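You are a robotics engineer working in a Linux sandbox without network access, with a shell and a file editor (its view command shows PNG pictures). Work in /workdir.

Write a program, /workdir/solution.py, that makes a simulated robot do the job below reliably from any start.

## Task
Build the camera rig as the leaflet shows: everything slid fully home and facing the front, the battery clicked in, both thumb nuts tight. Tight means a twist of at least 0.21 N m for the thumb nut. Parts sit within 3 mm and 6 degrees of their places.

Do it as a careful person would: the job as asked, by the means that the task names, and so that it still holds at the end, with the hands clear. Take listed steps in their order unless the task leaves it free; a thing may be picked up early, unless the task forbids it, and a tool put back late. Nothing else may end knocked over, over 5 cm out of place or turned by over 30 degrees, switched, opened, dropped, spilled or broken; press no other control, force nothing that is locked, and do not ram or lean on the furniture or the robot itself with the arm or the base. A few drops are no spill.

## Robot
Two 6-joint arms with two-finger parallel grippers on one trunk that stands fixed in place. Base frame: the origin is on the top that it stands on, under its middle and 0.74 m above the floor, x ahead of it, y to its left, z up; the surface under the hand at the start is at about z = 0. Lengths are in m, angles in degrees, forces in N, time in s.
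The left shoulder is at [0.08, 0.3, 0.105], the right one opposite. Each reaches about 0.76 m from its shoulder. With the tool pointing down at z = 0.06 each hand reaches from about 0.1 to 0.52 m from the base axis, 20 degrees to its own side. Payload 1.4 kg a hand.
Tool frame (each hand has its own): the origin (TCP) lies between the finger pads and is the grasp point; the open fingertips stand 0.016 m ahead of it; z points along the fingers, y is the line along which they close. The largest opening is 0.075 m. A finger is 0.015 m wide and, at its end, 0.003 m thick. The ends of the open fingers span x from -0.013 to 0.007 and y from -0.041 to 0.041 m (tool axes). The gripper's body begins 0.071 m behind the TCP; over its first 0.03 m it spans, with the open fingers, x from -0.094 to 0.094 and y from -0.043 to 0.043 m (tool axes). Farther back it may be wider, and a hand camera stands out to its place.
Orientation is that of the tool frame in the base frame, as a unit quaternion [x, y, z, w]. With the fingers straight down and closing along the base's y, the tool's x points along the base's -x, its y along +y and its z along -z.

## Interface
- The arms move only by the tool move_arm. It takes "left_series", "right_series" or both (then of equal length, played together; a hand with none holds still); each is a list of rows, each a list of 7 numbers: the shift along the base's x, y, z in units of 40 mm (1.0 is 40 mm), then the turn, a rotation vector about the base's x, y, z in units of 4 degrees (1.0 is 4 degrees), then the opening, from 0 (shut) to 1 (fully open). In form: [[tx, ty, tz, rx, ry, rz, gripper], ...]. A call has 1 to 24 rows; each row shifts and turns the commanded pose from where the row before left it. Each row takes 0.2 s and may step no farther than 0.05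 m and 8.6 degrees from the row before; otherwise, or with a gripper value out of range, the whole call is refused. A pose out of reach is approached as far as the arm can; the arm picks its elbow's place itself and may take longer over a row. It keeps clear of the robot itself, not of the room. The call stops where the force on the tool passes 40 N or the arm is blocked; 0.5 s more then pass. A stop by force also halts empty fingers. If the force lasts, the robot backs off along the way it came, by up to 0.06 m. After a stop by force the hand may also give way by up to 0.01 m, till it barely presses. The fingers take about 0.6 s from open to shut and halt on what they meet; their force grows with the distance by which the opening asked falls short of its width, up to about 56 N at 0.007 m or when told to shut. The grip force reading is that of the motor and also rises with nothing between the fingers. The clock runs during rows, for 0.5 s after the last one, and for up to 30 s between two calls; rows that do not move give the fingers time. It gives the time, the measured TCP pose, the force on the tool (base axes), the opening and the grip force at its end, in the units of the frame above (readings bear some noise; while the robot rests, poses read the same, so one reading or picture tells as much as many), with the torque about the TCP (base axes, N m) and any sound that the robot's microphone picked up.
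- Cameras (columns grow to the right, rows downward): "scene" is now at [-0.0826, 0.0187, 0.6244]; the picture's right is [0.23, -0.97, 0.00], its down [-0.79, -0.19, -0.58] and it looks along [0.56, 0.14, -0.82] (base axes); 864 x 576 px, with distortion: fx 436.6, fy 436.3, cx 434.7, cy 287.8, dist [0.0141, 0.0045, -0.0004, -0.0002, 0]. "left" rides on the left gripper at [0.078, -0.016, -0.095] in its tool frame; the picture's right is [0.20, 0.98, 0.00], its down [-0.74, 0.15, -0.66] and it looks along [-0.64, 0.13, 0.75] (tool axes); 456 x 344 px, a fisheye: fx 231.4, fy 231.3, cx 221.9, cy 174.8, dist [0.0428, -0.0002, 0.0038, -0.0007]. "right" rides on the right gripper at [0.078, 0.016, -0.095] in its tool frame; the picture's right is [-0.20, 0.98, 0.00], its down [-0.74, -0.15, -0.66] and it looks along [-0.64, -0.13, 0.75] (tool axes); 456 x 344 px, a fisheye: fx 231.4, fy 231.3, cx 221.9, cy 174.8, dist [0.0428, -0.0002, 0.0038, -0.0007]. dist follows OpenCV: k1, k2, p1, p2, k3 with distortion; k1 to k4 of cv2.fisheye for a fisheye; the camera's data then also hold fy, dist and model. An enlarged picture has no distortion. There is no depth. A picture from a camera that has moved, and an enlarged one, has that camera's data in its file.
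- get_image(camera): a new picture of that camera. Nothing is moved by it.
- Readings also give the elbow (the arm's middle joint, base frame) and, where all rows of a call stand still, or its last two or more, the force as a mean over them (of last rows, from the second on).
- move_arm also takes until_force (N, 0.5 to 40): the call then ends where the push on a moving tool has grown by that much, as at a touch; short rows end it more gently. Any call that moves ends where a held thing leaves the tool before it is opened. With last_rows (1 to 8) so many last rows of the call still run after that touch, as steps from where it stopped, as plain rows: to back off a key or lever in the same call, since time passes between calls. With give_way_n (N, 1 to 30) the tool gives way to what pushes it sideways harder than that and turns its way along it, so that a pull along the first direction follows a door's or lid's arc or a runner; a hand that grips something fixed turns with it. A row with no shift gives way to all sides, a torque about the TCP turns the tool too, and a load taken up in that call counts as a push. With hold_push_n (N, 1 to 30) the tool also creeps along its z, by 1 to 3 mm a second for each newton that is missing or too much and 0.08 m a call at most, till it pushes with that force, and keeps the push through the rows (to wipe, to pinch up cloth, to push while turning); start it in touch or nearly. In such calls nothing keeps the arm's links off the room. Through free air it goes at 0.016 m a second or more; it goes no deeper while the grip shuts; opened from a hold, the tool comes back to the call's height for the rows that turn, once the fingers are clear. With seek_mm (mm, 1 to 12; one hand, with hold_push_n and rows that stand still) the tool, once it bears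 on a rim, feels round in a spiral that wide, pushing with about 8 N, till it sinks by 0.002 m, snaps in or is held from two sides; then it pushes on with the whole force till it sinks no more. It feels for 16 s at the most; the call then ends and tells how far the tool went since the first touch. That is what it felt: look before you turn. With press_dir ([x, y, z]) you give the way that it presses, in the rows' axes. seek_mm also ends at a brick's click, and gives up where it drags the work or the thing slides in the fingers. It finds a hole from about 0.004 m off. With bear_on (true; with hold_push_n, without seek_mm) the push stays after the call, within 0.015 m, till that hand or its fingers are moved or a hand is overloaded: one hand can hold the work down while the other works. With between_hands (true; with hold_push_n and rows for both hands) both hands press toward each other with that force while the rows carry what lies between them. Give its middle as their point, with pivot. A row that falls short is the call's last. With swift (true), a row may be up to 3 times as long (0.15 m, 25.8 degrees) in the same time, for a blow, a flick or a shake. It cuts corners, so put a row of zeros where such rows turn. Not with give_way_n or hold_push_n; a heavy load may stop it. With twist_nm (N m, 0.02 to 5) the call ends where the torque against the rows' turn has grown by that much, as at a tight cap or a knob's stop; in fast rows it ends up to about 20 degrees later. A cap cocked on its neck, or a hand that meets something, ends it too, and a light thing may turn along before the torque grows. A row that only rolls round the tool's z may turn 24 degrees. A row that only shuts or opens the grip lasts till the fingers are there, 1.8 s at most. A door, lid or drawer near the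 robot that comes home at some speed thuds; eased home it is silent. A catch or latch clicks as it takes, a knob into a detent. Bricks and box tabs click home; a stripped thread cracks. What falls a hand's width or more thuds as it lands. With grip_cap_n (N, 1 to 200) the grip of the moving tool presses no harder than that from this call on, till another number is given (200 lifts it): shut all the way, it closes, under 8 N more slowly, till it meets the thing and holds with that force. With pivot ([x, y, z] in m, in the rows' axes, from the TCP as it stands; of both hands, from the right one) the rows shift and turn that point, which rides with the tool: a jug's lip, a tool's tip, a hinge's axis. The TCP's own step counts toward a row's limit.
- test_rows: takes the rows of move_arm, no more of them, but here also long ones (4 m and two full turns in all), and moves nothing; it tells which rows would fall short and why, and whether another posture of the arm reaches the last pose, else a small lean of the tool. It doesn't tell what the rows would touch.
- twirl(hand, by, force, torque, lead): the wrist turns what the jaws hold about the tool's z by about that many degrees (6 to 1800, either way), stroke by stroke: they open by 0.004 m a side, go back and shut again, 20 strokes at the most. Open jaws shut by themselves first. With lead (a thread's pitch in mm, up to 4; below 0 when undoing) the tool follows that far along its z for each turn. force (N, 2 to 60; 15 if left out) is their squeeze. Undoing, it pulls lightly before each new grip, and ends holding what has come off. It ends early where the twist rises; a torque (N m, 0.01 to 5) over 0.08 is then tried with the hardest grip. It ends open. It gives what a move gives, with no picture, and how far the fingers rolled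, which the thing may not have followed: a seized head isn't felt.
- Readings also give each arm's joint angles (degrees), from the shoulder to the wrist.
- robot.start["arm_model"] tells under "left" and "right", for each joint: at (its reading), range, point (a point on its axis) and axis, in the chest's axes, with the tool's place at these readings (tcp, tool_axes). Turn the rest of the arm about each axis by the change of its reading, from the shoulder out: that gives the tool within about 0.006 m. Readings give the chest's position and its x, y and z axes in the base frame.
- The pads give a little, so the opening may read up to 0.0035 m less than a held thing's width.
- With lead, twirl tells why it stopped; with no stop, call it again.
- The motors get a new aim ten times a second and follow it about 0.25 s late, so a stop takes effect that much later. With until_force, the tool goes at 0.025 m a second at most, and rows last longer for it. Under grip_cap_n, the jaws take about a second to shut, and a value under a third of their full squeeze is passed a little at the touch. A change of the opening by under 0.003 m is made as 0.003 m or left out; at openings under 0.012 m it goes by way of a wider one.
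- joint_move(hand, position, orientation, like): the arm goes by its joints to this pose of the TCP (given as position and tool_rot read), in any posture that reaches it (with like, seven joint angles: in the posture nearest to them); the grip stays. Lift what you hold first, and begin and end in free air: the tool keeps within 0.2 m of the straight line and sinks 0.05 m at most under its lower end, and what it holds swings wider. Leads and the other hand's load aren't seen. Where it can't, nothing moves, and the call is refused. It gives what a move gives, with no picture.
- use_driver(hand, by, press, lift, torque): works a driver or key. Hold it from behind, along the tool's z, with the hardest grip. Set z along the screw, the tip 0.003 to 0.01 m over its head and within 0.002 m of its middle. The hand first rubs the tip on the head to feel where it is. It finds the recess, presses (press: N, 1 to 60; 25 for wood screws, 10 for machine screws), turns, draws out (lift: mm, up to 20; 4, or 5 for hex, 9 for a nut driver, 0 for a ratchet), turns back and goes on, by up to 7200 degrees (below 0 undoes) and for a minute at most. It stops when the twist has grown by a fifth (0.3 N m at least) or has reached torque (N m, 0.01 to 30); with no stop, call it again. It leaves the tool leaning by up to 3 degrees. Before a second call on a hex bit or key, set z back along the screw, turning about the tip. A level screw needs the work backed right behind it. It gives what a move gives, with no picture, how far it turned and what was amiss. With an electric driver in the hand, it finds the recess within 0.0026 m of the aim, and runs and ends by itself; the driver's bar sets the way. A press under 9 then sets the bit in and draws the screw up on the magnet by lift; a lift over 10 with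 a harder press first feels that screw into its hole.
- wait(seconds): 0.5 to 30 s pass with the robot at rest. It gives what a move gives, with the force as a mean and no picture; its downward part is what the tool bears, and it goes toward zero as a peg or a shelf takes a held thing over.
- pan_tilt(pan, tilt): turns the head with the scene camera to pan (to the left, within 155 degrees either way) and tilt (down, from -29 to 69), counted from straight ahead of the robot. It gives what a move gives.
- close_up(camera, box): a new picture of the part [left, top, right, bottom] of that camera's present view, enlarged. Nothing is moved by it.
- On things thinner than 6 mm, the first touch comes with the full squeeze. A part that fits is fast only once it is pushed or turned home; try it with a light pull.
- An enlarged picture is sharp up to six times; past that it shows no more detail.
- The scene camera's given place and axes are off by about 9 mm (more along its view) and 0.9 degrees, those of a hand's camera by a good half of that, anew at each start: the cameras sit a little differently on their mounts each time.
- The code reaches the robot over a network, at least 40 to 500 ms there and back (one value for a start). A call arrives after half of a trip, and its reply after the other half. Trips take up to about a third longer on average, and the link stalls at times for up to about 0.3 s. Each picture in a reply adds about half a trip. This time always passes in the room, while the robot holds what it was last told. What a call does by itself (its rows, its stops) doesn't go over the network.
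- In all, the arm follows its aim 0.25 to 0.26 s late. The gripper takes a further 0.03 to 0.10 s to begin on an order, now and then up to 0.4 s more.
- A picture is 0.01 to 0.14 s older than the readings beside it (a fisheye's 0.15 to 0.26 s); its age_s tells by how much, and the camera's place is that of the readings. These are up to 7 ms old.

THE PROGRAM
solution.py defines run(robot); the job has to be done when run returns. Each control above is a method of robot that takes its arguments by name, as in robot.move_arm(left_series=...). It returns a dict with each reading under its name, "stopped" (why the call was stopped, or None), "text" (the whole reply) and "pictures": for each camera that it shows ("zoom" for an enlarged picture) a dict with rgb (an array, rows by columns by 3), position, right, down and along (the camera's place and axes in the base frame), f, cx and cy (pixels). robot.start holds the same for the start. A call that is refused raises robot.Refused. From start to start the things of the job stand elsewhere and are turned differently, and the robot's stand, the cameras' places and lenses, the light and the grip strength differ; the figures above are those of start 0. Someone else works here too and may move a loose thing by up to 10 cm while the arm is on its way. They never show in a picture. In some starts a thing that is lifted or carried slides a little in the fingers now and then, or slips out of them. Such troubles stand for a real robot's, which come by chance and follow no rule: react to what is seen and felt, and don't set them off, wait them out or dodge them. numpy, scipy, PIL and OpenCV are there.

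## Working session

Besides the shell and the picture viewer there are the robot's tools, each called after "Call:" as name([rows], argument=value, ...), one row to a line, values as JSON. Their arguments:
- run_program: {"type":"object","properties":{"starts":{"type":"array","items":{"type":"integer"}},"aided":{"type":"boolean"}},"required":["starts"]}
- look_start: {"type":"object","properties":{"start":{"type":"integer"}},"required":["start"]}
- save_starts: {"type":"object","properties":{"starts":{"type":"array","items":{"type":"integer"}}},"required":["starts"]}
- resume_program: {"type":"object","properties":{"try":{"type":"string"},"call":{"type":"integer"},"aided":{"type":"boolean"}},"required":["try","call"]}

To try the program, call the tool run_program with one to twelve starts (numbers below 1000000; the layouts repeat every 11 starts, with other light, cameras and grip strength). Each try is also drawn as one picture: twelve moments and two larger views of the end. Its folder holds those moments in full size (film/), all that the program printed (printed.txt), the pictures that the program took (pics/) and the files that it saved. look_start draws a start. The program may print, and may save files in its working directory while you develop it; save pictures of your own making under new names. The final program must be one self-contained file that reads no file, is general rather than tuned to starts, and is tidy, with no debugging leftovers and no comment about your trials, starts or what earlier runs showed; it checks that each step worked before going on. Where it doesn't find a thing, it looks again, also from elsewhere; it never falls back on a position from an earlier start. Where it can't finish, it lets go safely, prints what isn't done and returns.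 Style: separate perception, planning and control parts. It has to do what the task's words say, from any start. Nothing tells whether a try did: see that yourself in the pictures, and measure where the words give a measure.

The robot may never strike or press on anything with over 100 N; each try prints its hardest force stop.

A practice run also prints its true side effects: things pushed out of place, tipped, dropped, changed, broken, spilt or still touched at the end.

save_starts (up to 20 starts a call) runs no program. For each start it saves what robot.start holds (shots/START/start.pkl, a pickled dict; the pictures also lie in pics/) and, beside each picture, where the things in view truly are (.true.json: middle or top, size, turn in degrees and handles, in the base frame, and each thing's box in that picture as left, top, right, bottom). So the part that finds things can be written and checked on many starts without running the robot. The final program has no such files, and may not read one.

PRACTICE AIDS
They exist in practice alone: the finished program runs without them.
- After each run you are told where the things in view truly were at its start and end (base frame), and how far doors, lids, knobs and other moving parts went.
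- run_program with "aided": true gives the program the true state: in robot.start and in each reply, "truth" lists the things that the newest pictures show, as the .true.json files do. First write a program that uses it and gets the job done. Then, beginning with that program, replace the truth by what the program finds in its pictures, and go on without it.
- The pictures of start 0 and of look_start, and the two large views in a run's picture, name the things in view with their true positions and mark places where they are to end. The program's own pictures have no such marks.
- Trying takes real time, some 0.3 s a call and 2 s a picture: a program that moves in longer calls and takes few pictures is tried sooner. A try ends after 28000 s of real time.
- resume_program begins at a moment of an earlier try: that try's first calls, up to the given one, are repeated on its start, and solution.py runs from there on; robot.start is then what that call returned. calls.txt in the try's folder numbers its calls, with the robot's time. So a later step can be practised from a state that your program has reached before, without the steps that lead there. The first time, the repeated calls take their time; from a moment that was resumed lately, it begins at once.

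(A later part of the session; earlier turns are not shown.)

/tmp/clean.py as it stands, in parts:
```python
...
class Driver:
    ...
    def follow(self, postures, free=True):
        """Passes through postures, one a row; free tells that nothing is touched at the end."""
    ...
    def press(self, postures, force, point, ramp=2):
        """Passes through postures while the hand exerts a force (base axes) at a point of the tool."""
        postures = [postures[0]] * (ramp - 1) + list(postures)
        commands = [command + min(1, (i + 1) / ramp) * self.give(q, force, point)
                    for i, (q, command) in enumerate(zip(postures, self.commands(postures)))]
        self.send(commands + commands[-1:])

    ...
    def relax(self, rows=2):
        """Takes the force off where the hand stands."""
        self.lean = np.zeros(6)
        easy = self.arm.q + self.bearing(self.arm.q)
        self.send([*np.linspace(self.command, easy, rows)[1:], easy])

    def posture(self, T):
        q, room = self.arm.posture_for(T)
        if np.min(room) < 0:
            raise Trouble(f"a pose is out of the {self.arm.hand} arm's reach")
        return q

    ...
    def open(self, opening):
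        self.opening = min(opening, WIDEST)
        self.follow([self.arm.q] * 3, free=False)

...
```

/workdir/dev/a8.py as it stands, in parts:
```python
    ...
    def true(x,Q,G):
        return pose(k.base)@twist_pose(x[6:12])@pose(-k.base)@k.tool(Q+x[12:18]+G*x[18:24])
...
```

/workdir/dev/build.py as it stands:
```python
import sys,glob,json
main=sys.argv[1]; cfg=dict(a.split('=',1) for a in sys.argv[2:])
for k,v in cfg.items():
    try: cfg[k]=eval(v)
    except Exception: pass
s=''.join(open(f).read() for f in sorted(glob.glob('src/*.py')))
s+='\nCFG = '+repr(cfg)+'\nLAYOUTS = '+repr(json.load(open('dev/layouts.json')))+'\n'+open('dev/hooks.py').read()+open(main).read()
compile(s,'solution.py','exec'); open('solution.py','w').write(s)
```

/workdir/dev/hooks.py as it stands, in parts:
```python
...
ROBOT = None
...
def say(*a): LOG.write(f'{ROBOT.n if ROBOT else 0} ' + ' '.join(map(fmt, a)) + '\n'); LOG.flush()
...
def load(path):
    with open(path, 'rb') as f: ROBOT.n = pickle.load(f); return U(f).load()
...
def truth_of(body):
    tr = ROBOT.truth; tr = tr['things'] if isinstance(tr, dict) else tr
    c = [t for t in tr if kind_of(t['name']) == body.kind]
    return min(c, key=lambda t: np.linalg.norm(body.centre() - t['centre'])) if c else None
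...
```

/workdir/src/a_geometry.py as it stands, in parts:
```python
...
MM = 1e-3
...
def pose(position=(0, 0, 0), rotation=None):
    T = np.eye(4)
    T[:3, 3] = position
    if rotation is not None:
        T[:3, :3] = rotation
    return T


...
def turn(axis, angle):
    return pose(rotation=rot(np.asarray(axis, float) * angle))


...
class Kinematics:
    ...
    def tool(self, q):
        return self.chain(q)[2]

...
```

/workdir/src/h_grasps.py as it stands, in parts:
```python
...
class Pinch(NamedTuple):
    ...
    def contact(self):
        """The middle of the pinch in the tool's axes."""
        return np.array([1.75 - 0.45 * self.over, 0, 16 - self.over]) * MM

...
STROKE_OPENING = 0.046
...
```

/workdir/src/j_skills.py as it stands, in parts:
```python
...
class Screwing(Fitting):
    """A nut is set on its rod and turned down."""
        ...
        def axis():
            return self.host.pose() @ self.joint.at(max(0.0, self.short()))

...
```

```bash
cd /workdir && grep -n -E "TROUBLE|=====|plan_leg" runs/088_start194/log.txt | head -14 | cut -c1-200; echo; awk '$1>=800 && $1<=880' runs/088_start196/log.txt | grep -v "see " | cut -c1-200 | head -50
```

```text
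79:58 ===== camera cpu 30 21:59:26
103:71   plan_leg camera l(-38, 16, 60)50deg cost 6.9 put [ 0.27 -0.  ]
111:78 TROUBLE a pose is out of the left arm's reach
112:78 ===== camera cpu 33 22:00:06
113:79   plan_leg camera l(0, -15, 39.5)52deg cost 3.3 seat
153:114 ===== battery cpu 37 22:01:02
154:114   plan_leg battery l(0, 0, 37.5)20deg cost 2.4 seat
206:160 TROUBLE the left arm was stopped: stopped in row 8 (left hand): the force on the tool passed its limit at 40 N (the readings are from after the stop); the commanded pose is now the measured on
227:169 ===== camera cpu 42 22:02:37
241:183 ===== hood cpu 43 22:02:55
242:183   plan_leg hood l(26, 0, 38)60deg cost 6.5 put [0.3  0.05]
254:206   plan_leg hood l(0, 0, 25)50deg cost 1.0 seat
300:239 ===== left grip cpu 48 22:04:26
301:239   plan_leg grip l(0, 0, 48)60deg cost 1.8 seat

802   approach [[1.2, -24.8, 3.9]] doubt [0.3 0.3 0.3 0.3 0.2 0.3]
804   home_in 0.65
806   slide_to     short 11.5 beside 0.3 turn 0.8 [ 1. -2. -3.]
806   goes_in 0 True [[-0.2, -11.1, -0.0]] [ 1. -2. -3.] w 57.7
807   slide_to     short 1.1 beside 0.2 turn 0.6 [ 0. -6. -2.]
808   slide_to     short 0.7 beside 0.1 turn 0.4 [ 2. -5. -1.]
810   advance short 1.1 beside 0.2 turn 0.4
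815   sight light True short 0.9 beside 0.1 turn 1.0
815 SAVED light
815 ===== microphone cpu 88 22:34:53
815   plan_leg microphone l(0, -31, 34)60deg cost 3.6 seat
818   overlook True
823    text: left hand out of reach, approached as far as the arm can: row 3 (row 3: the arm would meet the robot's body; short by 0.005 m and 0.0 degrees)
824    text: left hand out of reach, approached as far as the arm can: row 1 (row 1: the arm would meet the robot's body; short by 0.006 m and 0.0 degrees)
825    text: left hand out of reach, approached as far as the arm can: row 1 (row 1: the arm would meet the robot's body; short by 0.005 m and 0.0 degrees)
826    text: left hand out of reach, approached as far as the arm can: row 1 (row 1: the arm would meet the robot's body; short by 0.009 m and 0.0 degrees)
827    text: left hand out of reach, approached as far as the arm can: row 1 (row 1: the arm would meet the robot's body; short by 0.018 m and 0.0 degrees)
828    text: left hand out of reach, approached as far as the arm can: row 1 (row 1: the arm would meet the robot's body; short by 0.025 m and 1.0 degrees)
829    text: left hand out of reach, approached as far as the arm can: row 1 (row 1: the arm would meet the robot's body; short by 0.029 m and 1.0 degrees)
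829   home_in 11.14
829 TROUBLE the fingers do not get to the microphone
829 ===== microphone cpu 89 22:35:10
830    text: left hand out of reach, approached as far as the arm can: row 1 (row 1: the arm would meet the robot's body; short by 0.014 m and 1.0 degrees)
830   plan_leg microphone l(0, -31, 34)60deg cost 5.9 seat
831    text: left hand out of reach, approached as far as the arm can: row 1 (row 1: the arm would meet the robot's body; short by 0.006 m and 1.0 degrees)
833    text: left hand out of reach, approached as far as the arm can: row 1 (row 1: the arm would meet the robot's body; short by 0.005 m and 2.0 degrees)
833 TROUBLE the left arm has met something
833 ===== microphone cpu 90 22:35:14
834   plan_leg microphone l(0, -31, 34)60deg cost 7.3 seat
837   trials l microphone [ g0.56 f1.17 e34] [ g0.46 f0.77 e8] [ g0.56 f0.76 e8]
837   accept microphone  cert 16 [ 0.02 -0.19  0.02]
837   overlook True
842    text: left hand out of reach, approached as far as the arm can: row 3 (row 3: the arm would meet the robot's body; short by 0.006 m and 0.0 degrees)
843    text: left hand out of reach, approached as far as the arm can: row 1 (row 1: the arm would meet the robot's body; short by 0.006 m and 0.0 degrees)
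844    text: left hand out of reach, approached as far as the arm can: row 1 (row 1: the arm would meet the robot's body; short by 0.006 m and 0.0 degrees)
844 TROUBLE the fingers do not get to the microphone
844 ===== microphone cpu 91 22:35:28
845   plan_leg microphone r(0, -31, 34)30deg cost 8.6 put [ 0.3 -0.1]
855   trials r microphone 
857   go_to_lookout 22 right [ 0.14 -0.08  0.18]
858   trials r microphone [ g0.48 f1.03 e25] [ g0.48 f0.65 e0]
858   accept microphone  cert 16 [ 0.02 -0.19  0.02]
858   overlook True
864   reach [1.0 -0.5 0.1 0.3 0.3 0.4]
865   seize 16.8/18.2 53.1
867   check_load [1.1 0.1 0.3 0.3 -0.5 -0.6]
871   check_load [1.2 0.2 0.2 0.3 -0.4 -0.5]
879   plan_leg microphone l(0, 6.4, 34)50deg cost 1.8 seat
```

```bash
cd /workdir && for d in runs/088_* runs/087_* runs/086_*; do awk -v d=${d#runs/} '/plan_stroke/{if(s)print s; s=d" "$3$4$5" F?"; n=0} /twist/{n++; a[n]=$3; w[n]=$7; s2=" idle "a[1]" n="n" :"; for(i=(n>5?n-4:1);i<=n;i++) s2=s2" "a[i]; s2=s2" w "w[n]} /sight (left|right) nut/{ if(s&&n){print s s2; s=""} }' $d/log.txt; done | sed 's/ F?//' | sort -t, -k2,2n -k3,3n | cut -c1-130; sed -n '/^def plan_stroke/,/^def /p' src/h_grasps.py
```

```text
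088_start193 ('left',20,84) idle 0.04 n=31 : 0.23 0.28 0.29 0.32 0.34 w 26.6
086_start174 ('left',25,90) idle 0.09 n=27 : 0.06 0.04 0.13 0.47 0.48 w 26.1
087_start185 ('left',25,96) idle 0.06 n=28 : 0.40 0.31 0.30 0.34 0.35 w 26.6
088_start191 ('left',25,96) idle 0.05 n=31 : 0.21 0.26 0.25 0.31 0.30 w 26.6
086_start173 ('right',25,120) idle 0.05 n=21 : 0.06 0.05 0.22 0.54 0.51 w 26.3
086_start174 ('right',25,120) idle 0.04 n=21 : 0.05 0.07 0.11 0.53 0.56 w 26.3
088_start196 ('right',25,120) idle 0.07 n=22 : 0.06 0.16 0.00 0.47 0.52 w 26.1
086_start170 ('left',25,126) idle 0.07 n=22 : 0.07 0.51 0.30 0.53 0.52 w 26.7
086_start170 ('left',25,126) idle 0.09 n=20 : 0.07 0.14 0.09 0.58 0.49 w 26.1
086_start176 ('right',25,126) idle 0.07 n=23 : 0.28 0.29 0.20 0.42 0.75 w 26.3
087_start181 ('left',25,126) idle 0.04 n=20 : 0.06 0.07 0.06 0.53 0.52 w 26.2
087_start181 ('left',25,126) idle 0.04 n=20 : 0.08 0.04 0.06 0.53 0.48 w 26.2
088_start192 ('left',25,126) idle 0.04 n=20 : 0.07 0.07 -0.01 0.49 0.47 w 26.6
088_start192 ('left',25,126) idle 0.04 n=20 : 0.08 0.07 0.08 0.52 0.55 w 26.4
086_start169 ('left',25,132) idle 0.04 n=19 : 0.05 0.05 0.02 0.52 0.47 w 26.4
086_start171 ('left',25,132) idle 0.02 n=19 : 0.08 0.08 0.07 0.51 0.59 w 26.2
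087_start180 ('left',25,132) idle 0.04 n=19 : 0.03 0.09 0.06 0.32 0.31 w 26.7
087_start182 ('left',25,132) idle 0.05 n=19 : 0.05 0.04 0.08 0.35 0.49 w 26.7
088_start191 ('left',25,132) idle 0.05 n=22 : 0.10 0.10 0.30 0.52 0.40 w 25.9
088_start193 ('left',25,132) idle 0.05 n=19 : 0.01 0.05 0.08 0.35 0.60 w 26.6
086_start169 ('left',30,114) idle 0.08 n=22 : 0.07 0.07 0.16 0.39 0.52 w 26.2
087_start180 ('left',30,114) idle 0.05 n=22 : 0.06 0.03 0.19 0.47 0.45 w 26.1
086_start168 ('right',30,120) idle 0.05 n=21 : 0.09 0.08 0.13 0.38 0.41 w 26.7
086_start171 ('left',30,120) idle 0.07 n=21 : 0.06 0.04 0.09 0.48 0.48 w 26.0
087_start179 ('right',30,120) idle 0.07 n=21 : 0.05 0.11 0.14 0.48 0.47 w 26.8
087_start182 ('left',30,120) idle 0.07 n=21 : 0.11 0.11 0.14 0.55 0.55 w 26.2
086_start167 ('left',30,126) idle 0.06 n=20 : 0.08 0.08 0.07 0.38 0.39 w 26.7
086_start175 ('right',30,126) idle 0.06 n=23 : 0.29 0.39 0.02 0.36 0.45 w 26.6
086_start177 ('left',30,126) idle 0.04 n=27 : 0.22 0.22 0.24 0.34 0.32 w 26.6
086_start178 ('left',30,126) idle 0.06 n=29 : 0.24 0.30 0.30 0.34 0.37 w 26.6
087_start185 ('left',30,126) idle 0.11 n=25 : 0.33 0.37 0.34 0.38 0.46 w 26.6
087_start186 ('right',30,126) idle 0.05 n=20 : 0.02 0.01 0.06 0.35 0.37 w 26.8
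087_start189 ('left',30,126) idle 0.05 n=20 : 0.08 0.00 0.07 0.32 0.35 w 26.6
087_start184 ('right',30,132) idle 0.07 n=24 : 0.23 0.25 0.29 0.40 0.33 w 26.7
087_start187 ('right',30,132) idle 0.04 n=25 : 0.05 0.25 0.00 0.38 0.39 w 26.6
088_start195 ('right',30,132) idle 0.08 n=19 : -0.04 0.10 0.09 0.42 0.55 w 26.5
086_start168 ('left',35,72) idle 0.05 n=33 : 0.11 0.10 0.12 0.50 0.51 w 26.7
087_start187 ('left',35,90) idle 0.09 n=27 : 0.11 0.11 0.12 0.43 0.43 w 26.6
087_start189 ('left',35,90) idle 0.08 n=27 : 0.08 0.10 0.11 0.37 0.45 w 25.9
086_start167 ('left',35,96) idle 0.08 n=26 : 0.09 0.07 0.28 0.52 0.54 w 26.1
086_start175 ('left',35,102) idle 0.08 n=26 : 0.07 0.38 0.31 0.35 0.35 w 26.6
088_start195 ('right',35,102) idle 0.07 n=24 : 0.10 0.10 0.09 0.45 0.45 w 26.0
088_start196 ('left',35,120) idle 0.08 n=21 : 0.13 0.12 0.25 0.49 0.49 w 26.4
087_start190 ('right',35,126) idle 0.06 n=20 : 0.07 0.06 0.07 0.33 0.39 w 26.6
087_start188 ('left',35,132) idle 0.03 n=19 : 0.09 0.00 0.11 0.50 0.38 w 26.2
086_start176 ('left',40,108) idle 0.08 n=25 : 0.13 0.33 0.28 0.34 0.35 w 26.6
086_start178 ('left',40,108) idle 0.11 n=23 : 0.09 0.09 0.12 0.42 0.52 w 26.6
086_start173 ('right',40,114) idle 0.09 n=22 : 0.10 0.11 0.07 0.39 0.45 w 26.6
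086_start177 ('right',40,114) idle 0.09 n=22 : 0.12 0.13 0.11 0.47 0.48 w 26.6
087_start184 ('right',40,114) idle 0.09 n=24 : 0.16 0.26 0.27 0.59 0.42 w 26.7
087_start186 ('left',40,114) idle 0.10 n=27 : 0.16 0.19 0.13 0.46 0.51 w 26.8
087_start188 ('right',40,114) idle 0.08 n=22 : 0.13 0.07 0.11 0.55 0.54 w 26.2
086_start172 ('left',40,120) idle 0.08 n=21 : 0.09 0.11 0.21 0.42 0.48 w 26.9
087_start183 ('left',40,120) idle 0.09 n=21 : 0.09 0.07 0.05 0.35 0.40 w 26.8
088_start194 ('left',40,120) idle 0.08 n=23 : 0.14 0.19 0.05 0.35 0.34 w 26.6
086_start172 ('left',45,66) idle 0.11 n=36 : 0.16 0.15 0.08 0.60 0.81 w 26.2
087_start183 ('left',45,66) idle 0.11 n=36 : 0.09 0.12 0.29 0.61 0.54 w 26.2
088_start194 ('left',45,66) idle 0.08 n=36 : 0.09 0.09 0.15 0.60 0.50 w 26.2
087_start179 ('left',45,102) idle 0.07 n=24 : 0.08 0.08 0.06 0.50 0.51 w 26.2
087_start190 ('left',45,102) idle 0.08 n=34 : 0.28 0.36 0.27 0.38 0.37 w 26.6
def plan_stroke(world, nut, axis):
    """An arm, a grasp, and the falling angles about an axis of the longest good stroke round a nut."""
    angles = -np.arange(0, 720, 6) * DEG
    turns = np.array([axis @ turn(Z, angle) for angle in angles[:60]])
    options = []
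    for arm in world.arms:
        space = Space(arm, world.obstacles_when_parked(arm, [nut]), world.wall, STROKE_OPENING)
        for grasp in HANDLINGS["nut"].square_grasps():
            lean = math.acos(np.clip(-grasp.tool[2, 2], -1, 1)) / DEG
            if lean > 70 or grasp.tool[0, 1] < 0:
                continue
            q, room = arm.posture_for(np.array([turns, shift(z=-8 * MM) @ turns]) @ grasp.tool)
            fits, gaps = (room.min(0) > 6 * DEG) & (np.abs(q[0, :, 4]) < 65 * DEG), np.full(len(turns), -FAR)
            if fits.any():
                gaps[fits] = space.clearance(q[1, fits], 0.01)
            for gap, penalty in ((2 * MM, 0), (0.5 * MM, 25), (-1.5 * MM, 90)):
                runs, count = ndimage.label(np.tile(gaps > gap, 2))
                run = max((np.flatnonzero(runs == i + 1) for i in range(count)), key=len, default=[])
                run = run[max(0, len(run) - 26) // 2:][:26]
                if len(run) > 4:
                    options.append((6 * len(run) - 1.5 * lean - penalty, arm, grasp, angles[run]))
    return max(options, key=lambda option: option[0])[1:] if options else None
```

```bash
cd /workdir && cat > dev/m18.py <<'E'

_plan_stroke = plan_stroke
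LAST = {}
def plan_stroke(world, nut, axis):
    LAST['plan'] = _plan_stroke(world, nut, axis); LAST['seq'] = []
    return LAST['plan']
def true_nut(s):
    ROBOT.get_image(camera=s.arm.hand); t = truth_of(s.body)
    return None if t is None else (t.get('yaw'), round(t['centre'][2] * 1e3, 1))
_twist = Screwing.twist
def _raw(s, axis): return (s.driver.moment + np.cross(s.arm.tool.pose()[:3, 3] - axis[:3, 3], s.driver.force))[2]
def _tw(s, axis):
    r = _twist(s, axis); seq = LAST['seq']; seq.append(r)
    if len(seq) > 14: say('   NUT', f'{r - seq[0]:.2f}', true_nut(s))
    if len(seq) > 2 and min(seq[-2:]) - seq[0] > s.TIGHT:
        arm, grasp, angles = LAST['plan']; d = s.driver
        arc = lambda a: d.posture(np.array([axis @ turn(Z, x) @ grasp.tool for x in a]))
        fine = np.linspace(angles[0], angles[-1], 2 * len(angles) - 1)
        for shut in (False, True):
            d.relax(); d.open(STROKE_OPENING); d.follow(arc(angles)[-2::-1])
            if shut: d.shut(56)
            out, ws = [], []
            for q in arc(fine[1:19]) if shut else arc(fine[2:19:4]):
                d.press([q], -1.0 * shut * Z, grasp.pinch.contact(), 1); out.append(_raw(s, axis)); ws.append(arm.width / MM)
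            say('   RIPPLE' if shut else '   EMPTY', ' '.join(f'{v:.2f}' for v in out), '| w', ' '.join(f'{v:.1f}' for v in ws) * shut, true_nut(s))
            d.press(arc(fine[19:]), -1.0 * shut * Z, grasp.pinch.contact(), 1)
    return r
Screwing.twist = _tw
E
python3 dev/build.py dev/m18.py draw=0 && python3 - <<'E'
import json,glob
f=sorted(glob.glob('/workdir/shots/*/pics/*scene*.true.json'))[0]; t=json.load(open(f)); t=t['things'] if isinstance(t,dict) else t
print([x for x in t if 'nut' in x['name']][:1])
E
```

```text
[{'name': 'thumb nut', 'centre': [0.359, 0.131, 0.008], 'size': [0.028, 0.028, 0.015], 'yaw': -115.0, 'tilt': 0, 'foot_top_z': [0.0, 0.015], 'box': [413, 259, 430, 275]}]
```

Call:
run_program(starts=[209,210,211,212,213,214,215,216,217,218,219,220], aided=true)

```text
start 209: the program crashed; ended at 187 s after 86 calls; force stops 0; side effects: vr camera is still touched; picture: runs/090_start209/film.png
truly, at the start (base frame, m): rig stand middle [0.434, 0.018, 0.082], turned -137.0 degrees; compact camera middle [0.584, 0.206, 0.035], turned 171.0 degrees; lens hood middle [0.675, 0.124, 0.025], turned -105.0 degrees; wooden grip middle [0.452, 0.317, 0.048], turned -145.0 degrees; wooden grip middle [0.341, -0.185, 0.048], turned -126.0 degrees; top bar middle [0.207, 0.221, 0.009], turned -118.0 degrees; camera light middle [0.25, -0.198, 0.03], turned 55.0 degrees; colour filter middle [0.278, 0.066, 0.034], turned -164.0 degrees; shotgun microphone middle [0.19, -0.059, 0.024], turned 45.0 degrees; foam windshield middle [0.115, 0.043, 0.015], turned 119.0 degrees; camera battery middle [0.435, 0.208, 0.022], turned -126.0 degrees; thumb nut middle [0.359, 0.131, 0.008], turned -115.0 degrees; thumb nut middle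 [0.284, -0.093, 0.008], turned 44.0 degrees; filter holder middle [0.278, 0.066, 0.011], turned -164.0 degrees; rig leaflet middle [0.575, -0.151, 0.273], turned -135.0 degrees
truly, at the end (base frame, m): rig stand middle [0.434, 0.018, 0.082], turned -137.0 degrees; compact camera middle [0.584, 0.206, 0.035], turned 171.0 degrees; lens hood middle [0.675, 0.124, 0.025], turned -105.0 degrees; wooden grip middle [0.452, 0.317, 0.048], turned -145.0 degrees; wooden grip middle [0.341, -0.185, 0.048], turned -126.0 degrees; top bar middle [0.207, 0.221, 0.009], turned -118.0 degrees; camera light middle [0.25, -0.198, 0.03], turned 55.0 degrees; colour filter middle [0.278, 0.066, 0.034], turned -164.0 degrees; shotgun microphone middle [0.19, -0.059, 0.024], turned 45.0 degrees; foam windshield middle [0.115, 0.043, 0.015], turned 119.0 degrees; camera battery middle [0.435, 0.208, 0.022], turned -126.0 degrees; thumb nut middle [0.359, 0.131, 0.008], turned -115.0 degrees; thumb nut middle [0.284, -0.093, 0.008], turned 44.0 degrees; filter holder middle [0.278, 0.066, 0.011], turned -164.0 degrees; rig leaflet middle [0.575, -0.151, 0.273], turned -135.0 degrees
Traceback (most recent call last):
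  File "solution.py", line 3904, in run
    Job(robot).run()
    ~~~~~~~~~~~~~~^^
  File "solution.py", line 3897, in run
    self.build()
    ~~~~~~~~~~^^
  File "solution.py", line 3880, in build
    if not self.persist(lambda: self.fit(joint, 1.5 * MM), self.ATTEMPTS):
           ~~~~~~~~~~~~^^^^^^^^^^^^^^^^^^^^^^^^^^^^^^^^^^^^^^^^^^^^^^^^^^
  File "solution.py", line 4063, in _p
    return _persist(s, act, attempts)
  File "solution.py", line 3815, in persist
    action()
    ~~~~~~^^
  File "solution.py", line 4060, in act
    try: action()
         ~~~~~~^^
  File "solution.py", line 3880, in <lambda>
    if not self.persist(lambda: self.fit(joint, 1.5 * MM), self.ATTEMPTS):
                                ~~~~~~~~^^^^^^^^^^^^^^^^^
  File "solution.py", line 3863, in fit
    fitting.run(tolerance)
    ~~~~~~~~~~~^^^^^^^^^^^
  File "solution.py", line 3570, in run
    self.work_with(holder or self.handler.fetch(self.body, self.joint, self.host))
                             ~~~~~~~~~~~~~~~~~~^^^^^^^^^^^^^^^^^^^^^^^^^^^^^^^^^^
  File "solution.py", line 3303, in fetch
    if not self.begin(leg):
           ~~~~~~~~~~^^^^^
  File "solution.py", line 3285, in begin
    return self.pick(leg.body, leg.pick, leg.pick.grasp.pinch.soft and leg.seat_symmetry is not None)
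           ~~~~~~~~~^^^^^^^^^^^^^^^^^^^^^^^^^^^^^^^^^^^^^^^^^^^^^^^^^^^^^^^^^^^^^^^^^^^^^^^^^^^^^^^^^
  File "solution.py", line 3191, in pick
    self.seize(body, hold, gently)
    ~~~~~~~~~~^^^^^^^^^^^^^^^^^^^^
  File "solution.py", line 3936, in g
    r = f(*a, **k); t = after(r, *a, **k)
                        ~~~~~^^^^^^^^^^^^
  File "solution.py", line 3958, in <lambda>
    spy(Handler, 'seize', lambda r, s, b, h, *a: None if b.joint else (f'{h.arm.width/MM:.1f}/{h.grasp.pinch.width}', ROBOT.last[h.arm.hand + '_grasp_force']))
                                                                                                                      ^^^^^^^^^^
AttributeError: 'NoneType' object has no attribute 'last'

start 210: the program crashed; ended at 184 s after 109 calls; force stops 0; side effects: vr camera is still touched; picture: runs/090_start210/film.png
truly, at the start (base frame, m): rig stand middle [0.434, 0.107, 0.082], turned -89.0 degrees; compact camera middle [0.443, 0.304, 0.035], turned -90.0 degrees; lens hood middle [0.281, 0.376, 0.025], turned -179.0 degrees; wooden grip middle [0.364, 0.281, 0.048], turned 25.0 degrees; wooden grip middle [0.341, -0.148, 0.048], turned 138.0 degrees; top bar middle [0.178, 0.175, 0.009], turned 81.0 degrees; camera light middle [0.272, 0.057, 0.03], turned 13.0 degrees; colour filter middle [0.482, -0.116, 0.034], turned -58.0 degrees; shotgun microphone middle [0.647, -0.177, 0.024], turned 125.0 degrees; foam windshield middle [0.257, -0.21, 0.015], turned -166.0 degrees; camera battery middle [0.283, 0.26, 0.008], turned -106.0 degrees; thumb nut middle [0.309, 0.121, 0.008], turned 74.0 degrees; thumb nut middle [0.281, -0.037, 0.008], turned -3.0 degrees; filter holder middle [0.482, -0.116, 0.011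], turned -58.0 degrees; rig leaflet middle [0.664, 0.1, 0.273], turned -90.0 degrees
truly, at the end (base frame, m): rig stand middle [0.434, 0.107, 0.082], turned -89.0 degrees; compact camera middle [0.443, 0.304, 0.035], turned -90.0 degrees; lens hood middle [0.281, 0.376, 0.025], turned -179.0 degrees; wooden grip middle [0.364, 0.281, 0.048], turned 25.0 degrees; wooden grip middle [0.341, -0.148, 0.048], turned 138.0 degrees; top bar middle [0.178, 0.175, 0.009], turned 81.0 degrees; camera light middle [0.272, 0.057, 0.03], turned 13.0 degrees; colour filter middle [0.482, -0.116, 0.034], turned -58.0 degrees; shotgun microphone middle [0.647, -0.177, 0.024], turned 125.0 degrees; foam windshield middle [0.257, -0.21, 0.015], turned -166.0 degrees; camera battery middle [0.283, 0.26, 0.008], turned -106.0 degrees; thumb nut middle [0.309, 0.121, 0.008], turned 74.0 degrees; thumb nut middle [0.281, -0.037, 0.008], turned -3.0 degrees; rig leaflet middle [0.664, 0.1, 0.273], turned -90.0 degrees
Traceback (most recent call last):
  File "solution.py", line 3904, in run
    Job(robot).run()
    ~~~~~~~~~~~~~~^^
  File "solution.py", line 3897, in run
    self.build()
    ~~~~~~~~~~^^
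  File "solution.py", line 3880, in build
    if not self.persist(lambda: self.fit(joint, 1.5 * MM), self.ATTEMPTS):
           ~~~~~~~~~~~~^^^^^^^^^^^^^^^^^^^^^^^^^^^^^^^^^^^^^^^^^^^^^^^^^^
  File "solution.py", line 4063, in _p
    return _persist(s, act, attempts)
  File "solution.py", line 3815, in persist
    action()
    ~~~~~~^^
  File "solution.py", line 4060, in act
    try: action()
         ~~~~~~^^
  File "solution.py", line 3880, in <lambda>
    if not self.persist(lambda: self.fit(joint, 1.5 * MM), self.ATTEMPTS):
                                ~~~~~~~~^^^^^^^^^^^^^^^^^
  File "solution.py", line 3863, in fit
    fitting.run(tolerance)
    ~~~~~~~~~~~^^^^^^^^^^^
  File "solution.py", line 3570, in run
    self.work_with(holder or self.handler.fetch(self.body, self.joint, self.host))
                             ~~~~~~~~~~~~~~~~~~^^^^^^^^^^^^^^^^^^^^^^^^^^^^^^^^^^
  File "solution.py", line 3303, in fetch
    if not self.begin(leg):
           ~~~~~~~~~~^^^^^
  File "solution.py", line 3285, in begin
    return self.pick(leg.body, leg.pick, leg.pick.grasp.pinch.soft and leg.seat_symmetry is not None)
           ~~~~~~~~~^^^^^^^^^^^^^^^^^^^^^^^^^^^^^^^^^^^^^^^^^^^^^^^^^^^^^^^^^^^^^^^^^^^^^^^^^^^^^^^^^
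  File "solution.py", line 3191, in pick
    self.seize(body, hold, gently)
    ~~~~~~~~~~^^^^^^^^^^^^^^^^^^^^
  File "solution.py", line 3936, in g
    r = f(*a, **k); t = after(r, *a, **k)
                        ~~~~~^^^^^^^^^^^^
  File "solution.py", line 3958, in <lambda>
    spy(Handler, 'seize', lambda r, s, b, h, *a: None if b.joint else (f'{h.arm.width/MM:.1f}/{h.grasp.pinch.width}', ROBOT.last[h.arm.hand + '_grasp_force']))
                                                                                                                      ^^^^^^^^^^
AttributeError: 'NoneType' object has no attribute 'last'

start 211: the program crashed; ended at 215 s after 92 calls; force stops 0; side effects: vr camera is still touched; picture: runs/090_start211/film.png
truly, at the start (base frame, m): rig stand middle [0.484, 0.168, 0.082], turned -136.0 degrees; compact camera middle [0.674, 0.258, 0.035], turned -133.0 degrees; lens hood middle [0.695, 0.393, 0.025], turned -16.0 degrees; wooden grip middle [0.749, 0.328, 0.048], turned 103.0 degrees; wooden grip middle [0.354, -0.066, 0.048], turned 129.0 degrees; top bar middle [0.357, 0.458, 0.009], turned 8.0 degrees; camera light middle [0.322, -0.178, 0.03], turned 55.0 degrees; colour filter middle [0.336, 0.025, 0.034], turned -167.0 degrees; shotgun microphone middle [0.26, 0.101, 0.024], turned 151.0 degrees; foam windshield middle [0.205, -0.097, 0.015], turned -175.0 degrees; camera battery middle [0.581, 0.338, 0.008], turned 73.0 degrees; thumb nut middle [0.465, 0.344, 0.008], turned -112.0 degrees; thumb nut middle [0.384, 0.261, 0.008], turned -61.0 degrees; filter holder middle [0.336, 0.024, 0.011], turned -167.0 degrees; rig leaflet middle [0.646, -0.01, 0.273], turned -135.0 degrees
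truly, at the end (base frame, m): rig stand middle [0.484, 0.168, 0.082], turned -136.0 degrees; compact camera middle [0.675, 0.259, 0.035], turned -133.0 degrees; lens hood middle [0.695, 0.393, 0.025], turned -16.0 degrees; wooden grip middle [0.749, 0.328, 0.048], turned 103.0 degrees; wooden grip middle [0.354, -0.066, 0.048], turned 129.0 degrees; top bar middle [0.357, 0.458, 0.009], turned 8.0 degrees; camera light middle [0.322, -0.178, 0.03], turned 55.0 degrees; colour filter middle [0.336, 0.025, 0.034], turned -167.0 degrees; shotgun microphone middle [0.26, 0.101, 0.024], turned 151.0 degrees; foam windshield middle [0.205, -0.097, 0.015], turned -175.0 degrees; camera battery middle [0.581, 0.338, 0.008], turned 73.0 degrees; thumb nut middle [0.465, 0.344, 0.008], turned -112.0 degrees; thumb nut middle [0.384, 0.261, 0.008], turned -61.0 degrees; rig leaflet middle [0.646, -0.01, 0.273], turned -135.0 degrees; filter holder middle [0.336, 0.024, 0.011], turned -167.0 degrees
Traceback (most recent call last):
  File "solution.py", line 3904, in run
    Job(robot).run()
    ~~~~~~~~~~~~~~^^
  File "solution.py", line 3897, in run
    self.build()
    ~~~~~~~~~~^^
  File "solution.py", line 3880, in build
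    if not self.persist(lambda: self.fit(joint, 1.5 * MM), self.ATTEMPTS):
           ~~~~~~~~~~~~^^^^^^^^^^^^^^^^^^^^^^^^^^^^^^^^^^^^^^^^^^^^^^^^^^
  File "solution.py", line 4063, in _p
    return _persist(s, act, attempts)
  File "solution.py", line 3815, in persist
    action()
    ~~~~~~^^
  File "solution.py", line 4060, in act
    try: action()
         ~~~~~~^^
  File "solution.py", line 3880, in <lambda>
    if not self.persist(lambda: self.fit(joint, 1.5 * MM), self.ATTEMPTS):
                                ~~~~~~~~^^^^^^^^^^^^^^^^^
  File "solution.py", line 3863, in fit
    fitting.run(tolerance)
    ~~~~~~~~~~~^^^^^^^^^^^
  File "solution.py", line 3570, in run
    self.work_with(holder or self.handler.fetch(self.body, self.joint, self.host))
                             ~~~~~~~~~~~~~~~~~~^^^^^^^^^^^^^^^^^^^^^^^^^^^^^^^^^^
  File "solution.py", line 3303, in fetch
    if not self.begin(leg):
           ~~~~~~~~~~^^^^^
  File "solution.py", line 3285, in begin
    return self.pick(leg.body, leg.pick, leg.pick.grasp.pinch.soft and leg.seat_symmetry is not None)
           ~~~~~~~~~^^^^^^^^^^^^^^^^^^^^^^^^^^^^^^^^^^^^^^^^^^^^^^^^^^^^^^^^^^^^^^^^^^^^^^^^^^^^^^^^^
  File "solution.py", line 3191, in pick
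    self.seize(body, hold, gently)
    ~~~~~~~~~~^^^^^^^^^^^^^^^^^^^^
  File "solution.py", line 3936, in g
    r = f(*a, **k); t = after(r, *a, **k)
                        ~~~~~^^^^^^^^^^^^
  File "solution.py", line 3958, in <lambda>
    spy(Handler, 'seize', lambda r, s, b, h, *a: None if b.joint else (f'{h.arm.width/MM:.1f}/{h.grasp.pinch.width}', ROBOT.last[h.arm.hand + '_grasp_force']))
                                                                                                                      ^^^^^^^^^^
AttributeError: 'NoneType' object has no attribute 'last'

start 212: the program crashed; ended at 212 s after 102 calls; force stops 0; side effects: vr camera is still touched; picture: runs/090_start212/film.png
truly, at the start (base frame, m): rig stand middle [0.455, 0.049, 0.082], turned -136.0 degrees; compact camera middle [0.61, 0.232, 0.035], turned -101.0 degrees; lens hood middle [0.729, 0.278, 0.025], turned -5.0 degrees; wooden grip middle [0.819, 0.283, 0.048], turned 62.0 degrees; wooden grip middle [0.272, -0.206, 0.048], turned 15.0 degrees; top bar middle [0.356, 0.287, 0.009], turned 74.0 degrees; camera light middle [0.177, -0.149, 0.03], turned 114.0 degrees; colour filter middle [0.231, -0.03, 0.034], turned -109.0 degrees; shotgun microphone middle [0.232, 0.108, 0.024], turned 37.0 degrees; foam windshield middle [0.135, -0.009, 0.015], turned 165.0 degrees; camera battery middle [0.483, 0.233, 0.022], turned -111.0 degrees; thumb nut middle [0.429, 0.18, 0.008], turned -147.0 degrees; thumb nut middle [0.296, 0.044, 0.008], turned 104.0 degrees; filter holder middle [0.231, -0.03, 0.011], turned -109.0 degrees; rig leaflet middle [0.611, -0.116, 0.273], turned -135.0 degrees
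truly, at the end (base frame, m): rig stand middle [0.455, 0.049, 0.082], turned -136.0 degrees; compact camera middle [0.61, 0.232, 0.035], turned -101.0 degrees; lens hood middle [0.729, 0.278, 0.025], turned -5.0 degrees; wooden grip middle [0.819, 0.283, 0.048], turned 62.0 degrees; wooden grip middle [0.272, -0.206, 0.048], turned 15.0 degrees; top bar middle [0.356, 0.287, 0.009], turned 74.0 degrees; camera light middle [0.177, -0.149, 0.03], turned 114.0 degrees; colour filter middle [0.231, -0.03, 0.034], turned -109.0 degrees; shotgun microphone middle [0.232, 0.108, 0.024], turned 37.0 degrees; foam windshield middle [0.135, -0.009, 0.015], turned 165.0 degrees; camera battery middle [0.483, 0.233, 0.022], turned -111.0 degrees; thumb nut middle [0.429, 0.18, 0.008], turned -147.0 degrees; thumb nut middle [0.296, 0.044, 0.008], turned 104.0 degrees; rig leaflet middle [0.611, -0.116, 0.273], turned -135.0 degrees; filter holder middle [0.231, -0.03, 0.011], turned -109.0 degrees
Traceback (most recent call last):
  File "solution.py", line 3904, in run
    Job(robot).run()
    ~~~~~~~~~~~~~~^^
  File "solution.py", line 3897, in run
    self.build()
    ~~~~~~~~~~^^
  File "solution.py", line 3880, in build
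    if not self.persist(lambda: self.fit(joint, 1.5 * MM), self.ATTEMPTS):
           ~~~~~~~~~~~~^^^^^^^^^^^^^^^^^^^^^^^^^^^^^^^^^^^^^^^^^^^^^^^^^^
  File "solution.py", line 4063, in _p
    return _persist(s, act, attempts)
  File "solution.py", line 3815, in persist
    action()
    ~~~~~~^^
  File "solution.py", line 4060, in act
    try: action()
         ~~~~~~^^
  File "solution.py", line 3880, in <lambda>
    if not self.persist(lambda: self.fit(joint, 1.5 * MM), self.ATTEMPTS):
                                ~~~~~~~~^^^^^^^^^^^^^^^^^
  File "solution.py", line 3863, in fit
    fitting.run(tolerance)
    ~~~~~~~~~~~^^^^^^^^^^^
  File "solution.py", line 3570, in run
    self.work_with(holder or self.handler.fetch(self.body, self.joint, self.host))
                             ~~~~~~~~~~~~~~~~~~^^^^^^^^^^^^^^^^^^^^^^^^^^^^^^^^^^
  File "solution.py", line 3303, in fetch
    if not self.begin(leg):
           ~~~~~~~~~~^^^^^
  File "solution.py", line 3285, in begin
    return self.pick(leg.body, leg.pick, leg.pick.grasp.pinch.soft and leg.seat_symmetry is not None)
           ~~~~~~~~~^^^^^^^^^^^^^^^^^^^^^^^^^^^^^^^^^^^^^^^^^^^^^^^^^^^^^^^^^^^^^^^^^^^^^^^^^^^^^^^^^
  File "solution.py", line 3191, in pick
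    self.seize(body, hold, gently)
    ~~~~~~~~~~^^^^^^^^^^^^^^^^^^^^
  File "solution.py", line 3936, in g
    r = f(*a, **k); t = after(r, *a, **k)
                        ~~~~~^^^^^^^^^^^^
  File "solution.py", line 3958, in <lambda>
    spy(Handler, 'seize', lambda r, s, b, h, *a: None if b.joint else (f'{h.arm.width/MM:.1f}/{h.grasp.pinch.width}', ROBOT.last[h.arm.hand + '_grasp_force']))
                                                                                                                      ^^^^^^^^^^
AttributeError: 'NoneType' object has no attribute 'last'

start 213: the program crashed; ended at 282 s after 145 calls; force stops 0; side effects: vr camera is still touched; picture: runs/090_start213/film.png
truly, at the start (base frame, m): rig stand middle [0.432, 0.2, 0.082], turned -134.0 degrees; compact camera middle [0.617, 0.34, 0.035], turned -119.0 degrees; lens hood middle [0.425, 0.496, 0.025], turned 114.0 degrees; wooden grip middle [0.736, 0.306, 0.048], turned -111.0 degrees; wooden grip middle [0.176, 0.167, 0.048], turned 128.0 degrees; top bar middle [0.24, 0.41, 0.009], turned -180.0 degrees; camera light middle [0.239, -0.104, 0.03], turned 117.0 degrees; colour filter middle [0.255, 0.081, 0.034], turned -149.0 degrees; shotgun microphone middle [0.379, -0.191, 0.024], turned -177.0 degrees; foam windshield middle [0.198, 0.001, 0.015], turned 136.0 degrees; camera battery middle [0.491, 0.397, 0.008], turned 104.0 degrees; thumb nut middle [0.363, 0.296, 0.008], turned -140.0 degrees; thumb nut middle [0.277, 0.192, 0.008], turned -134.0 degrees; rig leaflet middle [0.611, 0.026, 0.273], turned -135.0 degrees; filter holder middle [0.255, 0.081, 0.011], turned -149.0 degrees
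truly, at the end (base frame, m): rig stand middle [0.432, 0.2, 0.082], turned -134.0 degrees; compact camera middle [0.642, 0.27, 0.035], turned -121.0 degrees; wooden grip middle [0.736, 0.306, 0.048], turned -111.0 degrees; wooden grip middle [0.176, 0.167, 0.048], turned 128.0 degrees; top bar middle [0.24, 0.41, 0.009], turned -180.0 degrees; camera light middle [0.239, -0.104, 0.03], turned 117.0 degrees; colour filter middle [0.255, 0.081, 0.034], turned -149.0 degrees; shotgun microphone middle [0.379, -0.191, 0.024], turned -177.0 degrees; foam windshield middle [0.198, 0.001, 0.015], turned 136.0 degrees; camera battery middle [0.491, 0.397, 0.008], turned 104.0 degrees; thumb nut middle [0.363, 0.296, 0.008], turned -140.0 degrees; thumb nut middle [0.277, 0.192, 0.008], turned -134.0 degrees; rig leaflet middle [0.611, 0.026, 0.273], turned -135.0 degrees; filter holder middle [0.255, 0.081, 0.011], turned -149.0 degrees
Setback: the camera is not where it was.
Traceback (most recent call last):
  File "solution.py", line 3904, in run
    Job(robot).run()
    ~~~~~~~~~~~~~~^^
  File "solution.py", line 3897, in run
    self.build()
    ~~~~~~~~~~^^
  File "solution.py", line 3880, in build
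    if not self.persist(lambda: self.fit(joint, 1.5 * MM), self.ATTEMPTS):
           ~~~~~~~~~~~~^^^^^^^^^^^^^^^^^^^^^^^^^^^^^^^^^^^^^^^^^^^^^^^^^^
  File "solution.py", line 4063, in _p
    return _persist(s, act, attempts)
  File "solution.py", line 3815, in persist
    action()
    ~~~~~~^^
  File "solution.py", line 4060, in act
    try: action()
         ~~~~~~^^
  File "solution.py", line 3880, in <lambda>
    if not self.persist(lambda: self.fit(joint, 1.5 * MM), self.ATTEMPTS):
                                ~~~~~~~~^^^^^^^^^^^^^^^^^
  File "solution.py", line 3863, in fit
    fitting.run(tolerance)
    ~~~~~~~~~~~^^^^^^^^^^^
  File "solution.py", line 3570, in run
    self.work_with(holder or self.handler.fetch(self.body, self.joint, self.host))
                             ~~~~~~~~~~~~~~~~~~^^^^^^^^^^^^^^^^^^^^^^^^^^^^^^^^^^
  File "solution.py", line 3303, in fetch
    if not self.begin(leg):
           ~~~~~~~~~~^^^^^
  File "solution.py", line 3285, in begin
    return self.pick(leg.body, leg.pick, leg.pick.grasp.pinch.soft and leg.seat_symmetry is not None)
           ~~~~~~~~~^^^^^^^^^^^^^^^^^^^^^^^^^^^^^^^^^^^^^^^^^^^^^^^^^^^^^^^^^^^^^^^^^^^^^^^^^^^^^^^^^
  File "solution.py", line 3191, in pick
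    self.seize(body, hold, gently)
    ~~~~~~~~~~^^^^^^^^^^^^^^^^^^^^
  File "solution.py", line 3936, in g
    r = f(*a, **k); t = after(r, *a, **k)
                        ~~~~~^^^^^^^^^^^^
  File "solution.py", line 3958, in <lambda>
    spy(Handler, 'seize', lambda r, s, b, h, *a: None if b.joint else (f'{h.arm.width/MM:.1f}/{h.grasp.pinch.width}', ROBOT.last[h.arm.hand + '_grasp_force']))
                                                                                                                      ^^^^^^^^^^
AttributeError: 'NoneType' object has no attribute 'last'

start 214: the program crashed; ended at 182 s after 144 calls; force stops 0; side effects: vr camera is still touched; picture: runs/090_start214/film.png
truly, at the start (base frame, m): rig stand middle [0.425, 0.3, 0.082], turned -90.0 degrees; compact camera middle [0.453, 0.545, 0.035], turned -3.0 degrees; lens hood middle [0.278, 0.607, 0.025], turned -20.0 degrees; wooden grip middle [0.181, 0.18, 0.048], turned 27.0 degrees; top bar middle [0.202, 0.373, 0.009], turned -82.0 degrees; camera light middle [0.465, 0.039, 0.03], turned 14.0 degrees; colour filter middle [0.382, 0.075, 0.034], turned -85.0 degrees; shotgun microphone middle [0.317, 0.048, 0.024], turned 13.0 degrees; foam windshield middle [0.483, -0.107, 0.015], turned 158.0 degrees; camera battery middle [0.356, 0.533, 0.008], turned 6.0 degrees; thumb nut middle [0.411, 0.463, 0.008], turned -126.0 degrees; thumb nut middle [0.292, 0.268, 0.008], turned 46.0 degrees; filter holder middle [0.382, 0.075, 0.011], turned -85.0 degrees
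truly, at the end (base frame, m): rig stand middle [0.425, 0.3, 0.082], turned -90.0 degrees; compact camera middle [0.453, 0.545, 0.035], turned -4.0 degrees; lens hood middle [0.278, 0.607, 0.025], turned -20.0 degrees; wooden grip middle [0.416, 0.763, 0.048], turned 52.0 degrees; wooden grip middle [0.181, 0.18, 0.048], turned 27.0 degrees; top bar middle [0.202, 0.373, 0.009], turned -82.0 degrees; camera light middle [0.465, 0.039, 0.03], turned 14.0 degrees; colour filter middle [0.382, 0.075, 0.034], turned -85.0 degrees; shotgun microphone middle [0.317, 0.048, 0.024], turned 13.0 degrees; foam windshield middle [0.483, -0.107, 0.015], turned 158.0 degrees; camera battery middle [0.356, 0.533, 0.008], turned 6.0 degrees; thumb nut middle [0.411, 0.463, 0.008], turned -126.0 degrees; thumb nut middle [0.292, 0.268, 0.008], turned 46.0 degrees; rig leaflet middle [0.664, 0.3, 0.273], turned -90.0 degrees
Traceback (most recent call last):
  File "solution.py", line 3904, in run
    Job(robot).run()
    ~~~~~~~~~~~~~~^^
  File "solution.py", line 3897, in run
    self.build()
    ~~~~~~~~~~^^
  File "solution.py", line 3880, in build
    if not self.persist(lambda: self.fit(joint, 1.5 * MM), self.ATTEMPTS):
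           ~~~~~~~~~~~~^^^^^^^^^^^^^^^^^^^^^^^^^^^^^^^^^^^^^^^^^^^^^^^^^^
  File "solution.py", line 4063, in _p
    return _persist(s, act, attempts)
  File "solution.py", line 3815, in persist
    action()
    ~~~~~~^^
  File "solution.py", line 4060, in act
    try: action()
         ~~~~~~^^
  File "solution.py", line 3880, in <lambda>
    if not self.persist(lambda: self.fit(joint, 1.5 * MM), self.ATTEMPTS):
                                ~~~~~~~~^^^^^^^^^^^^^^^^^
  File "solution.py", line 3863, in fit
    fitting.run(tolerance)
    ~~~~~~~~~~~^^^^^^^^^^^
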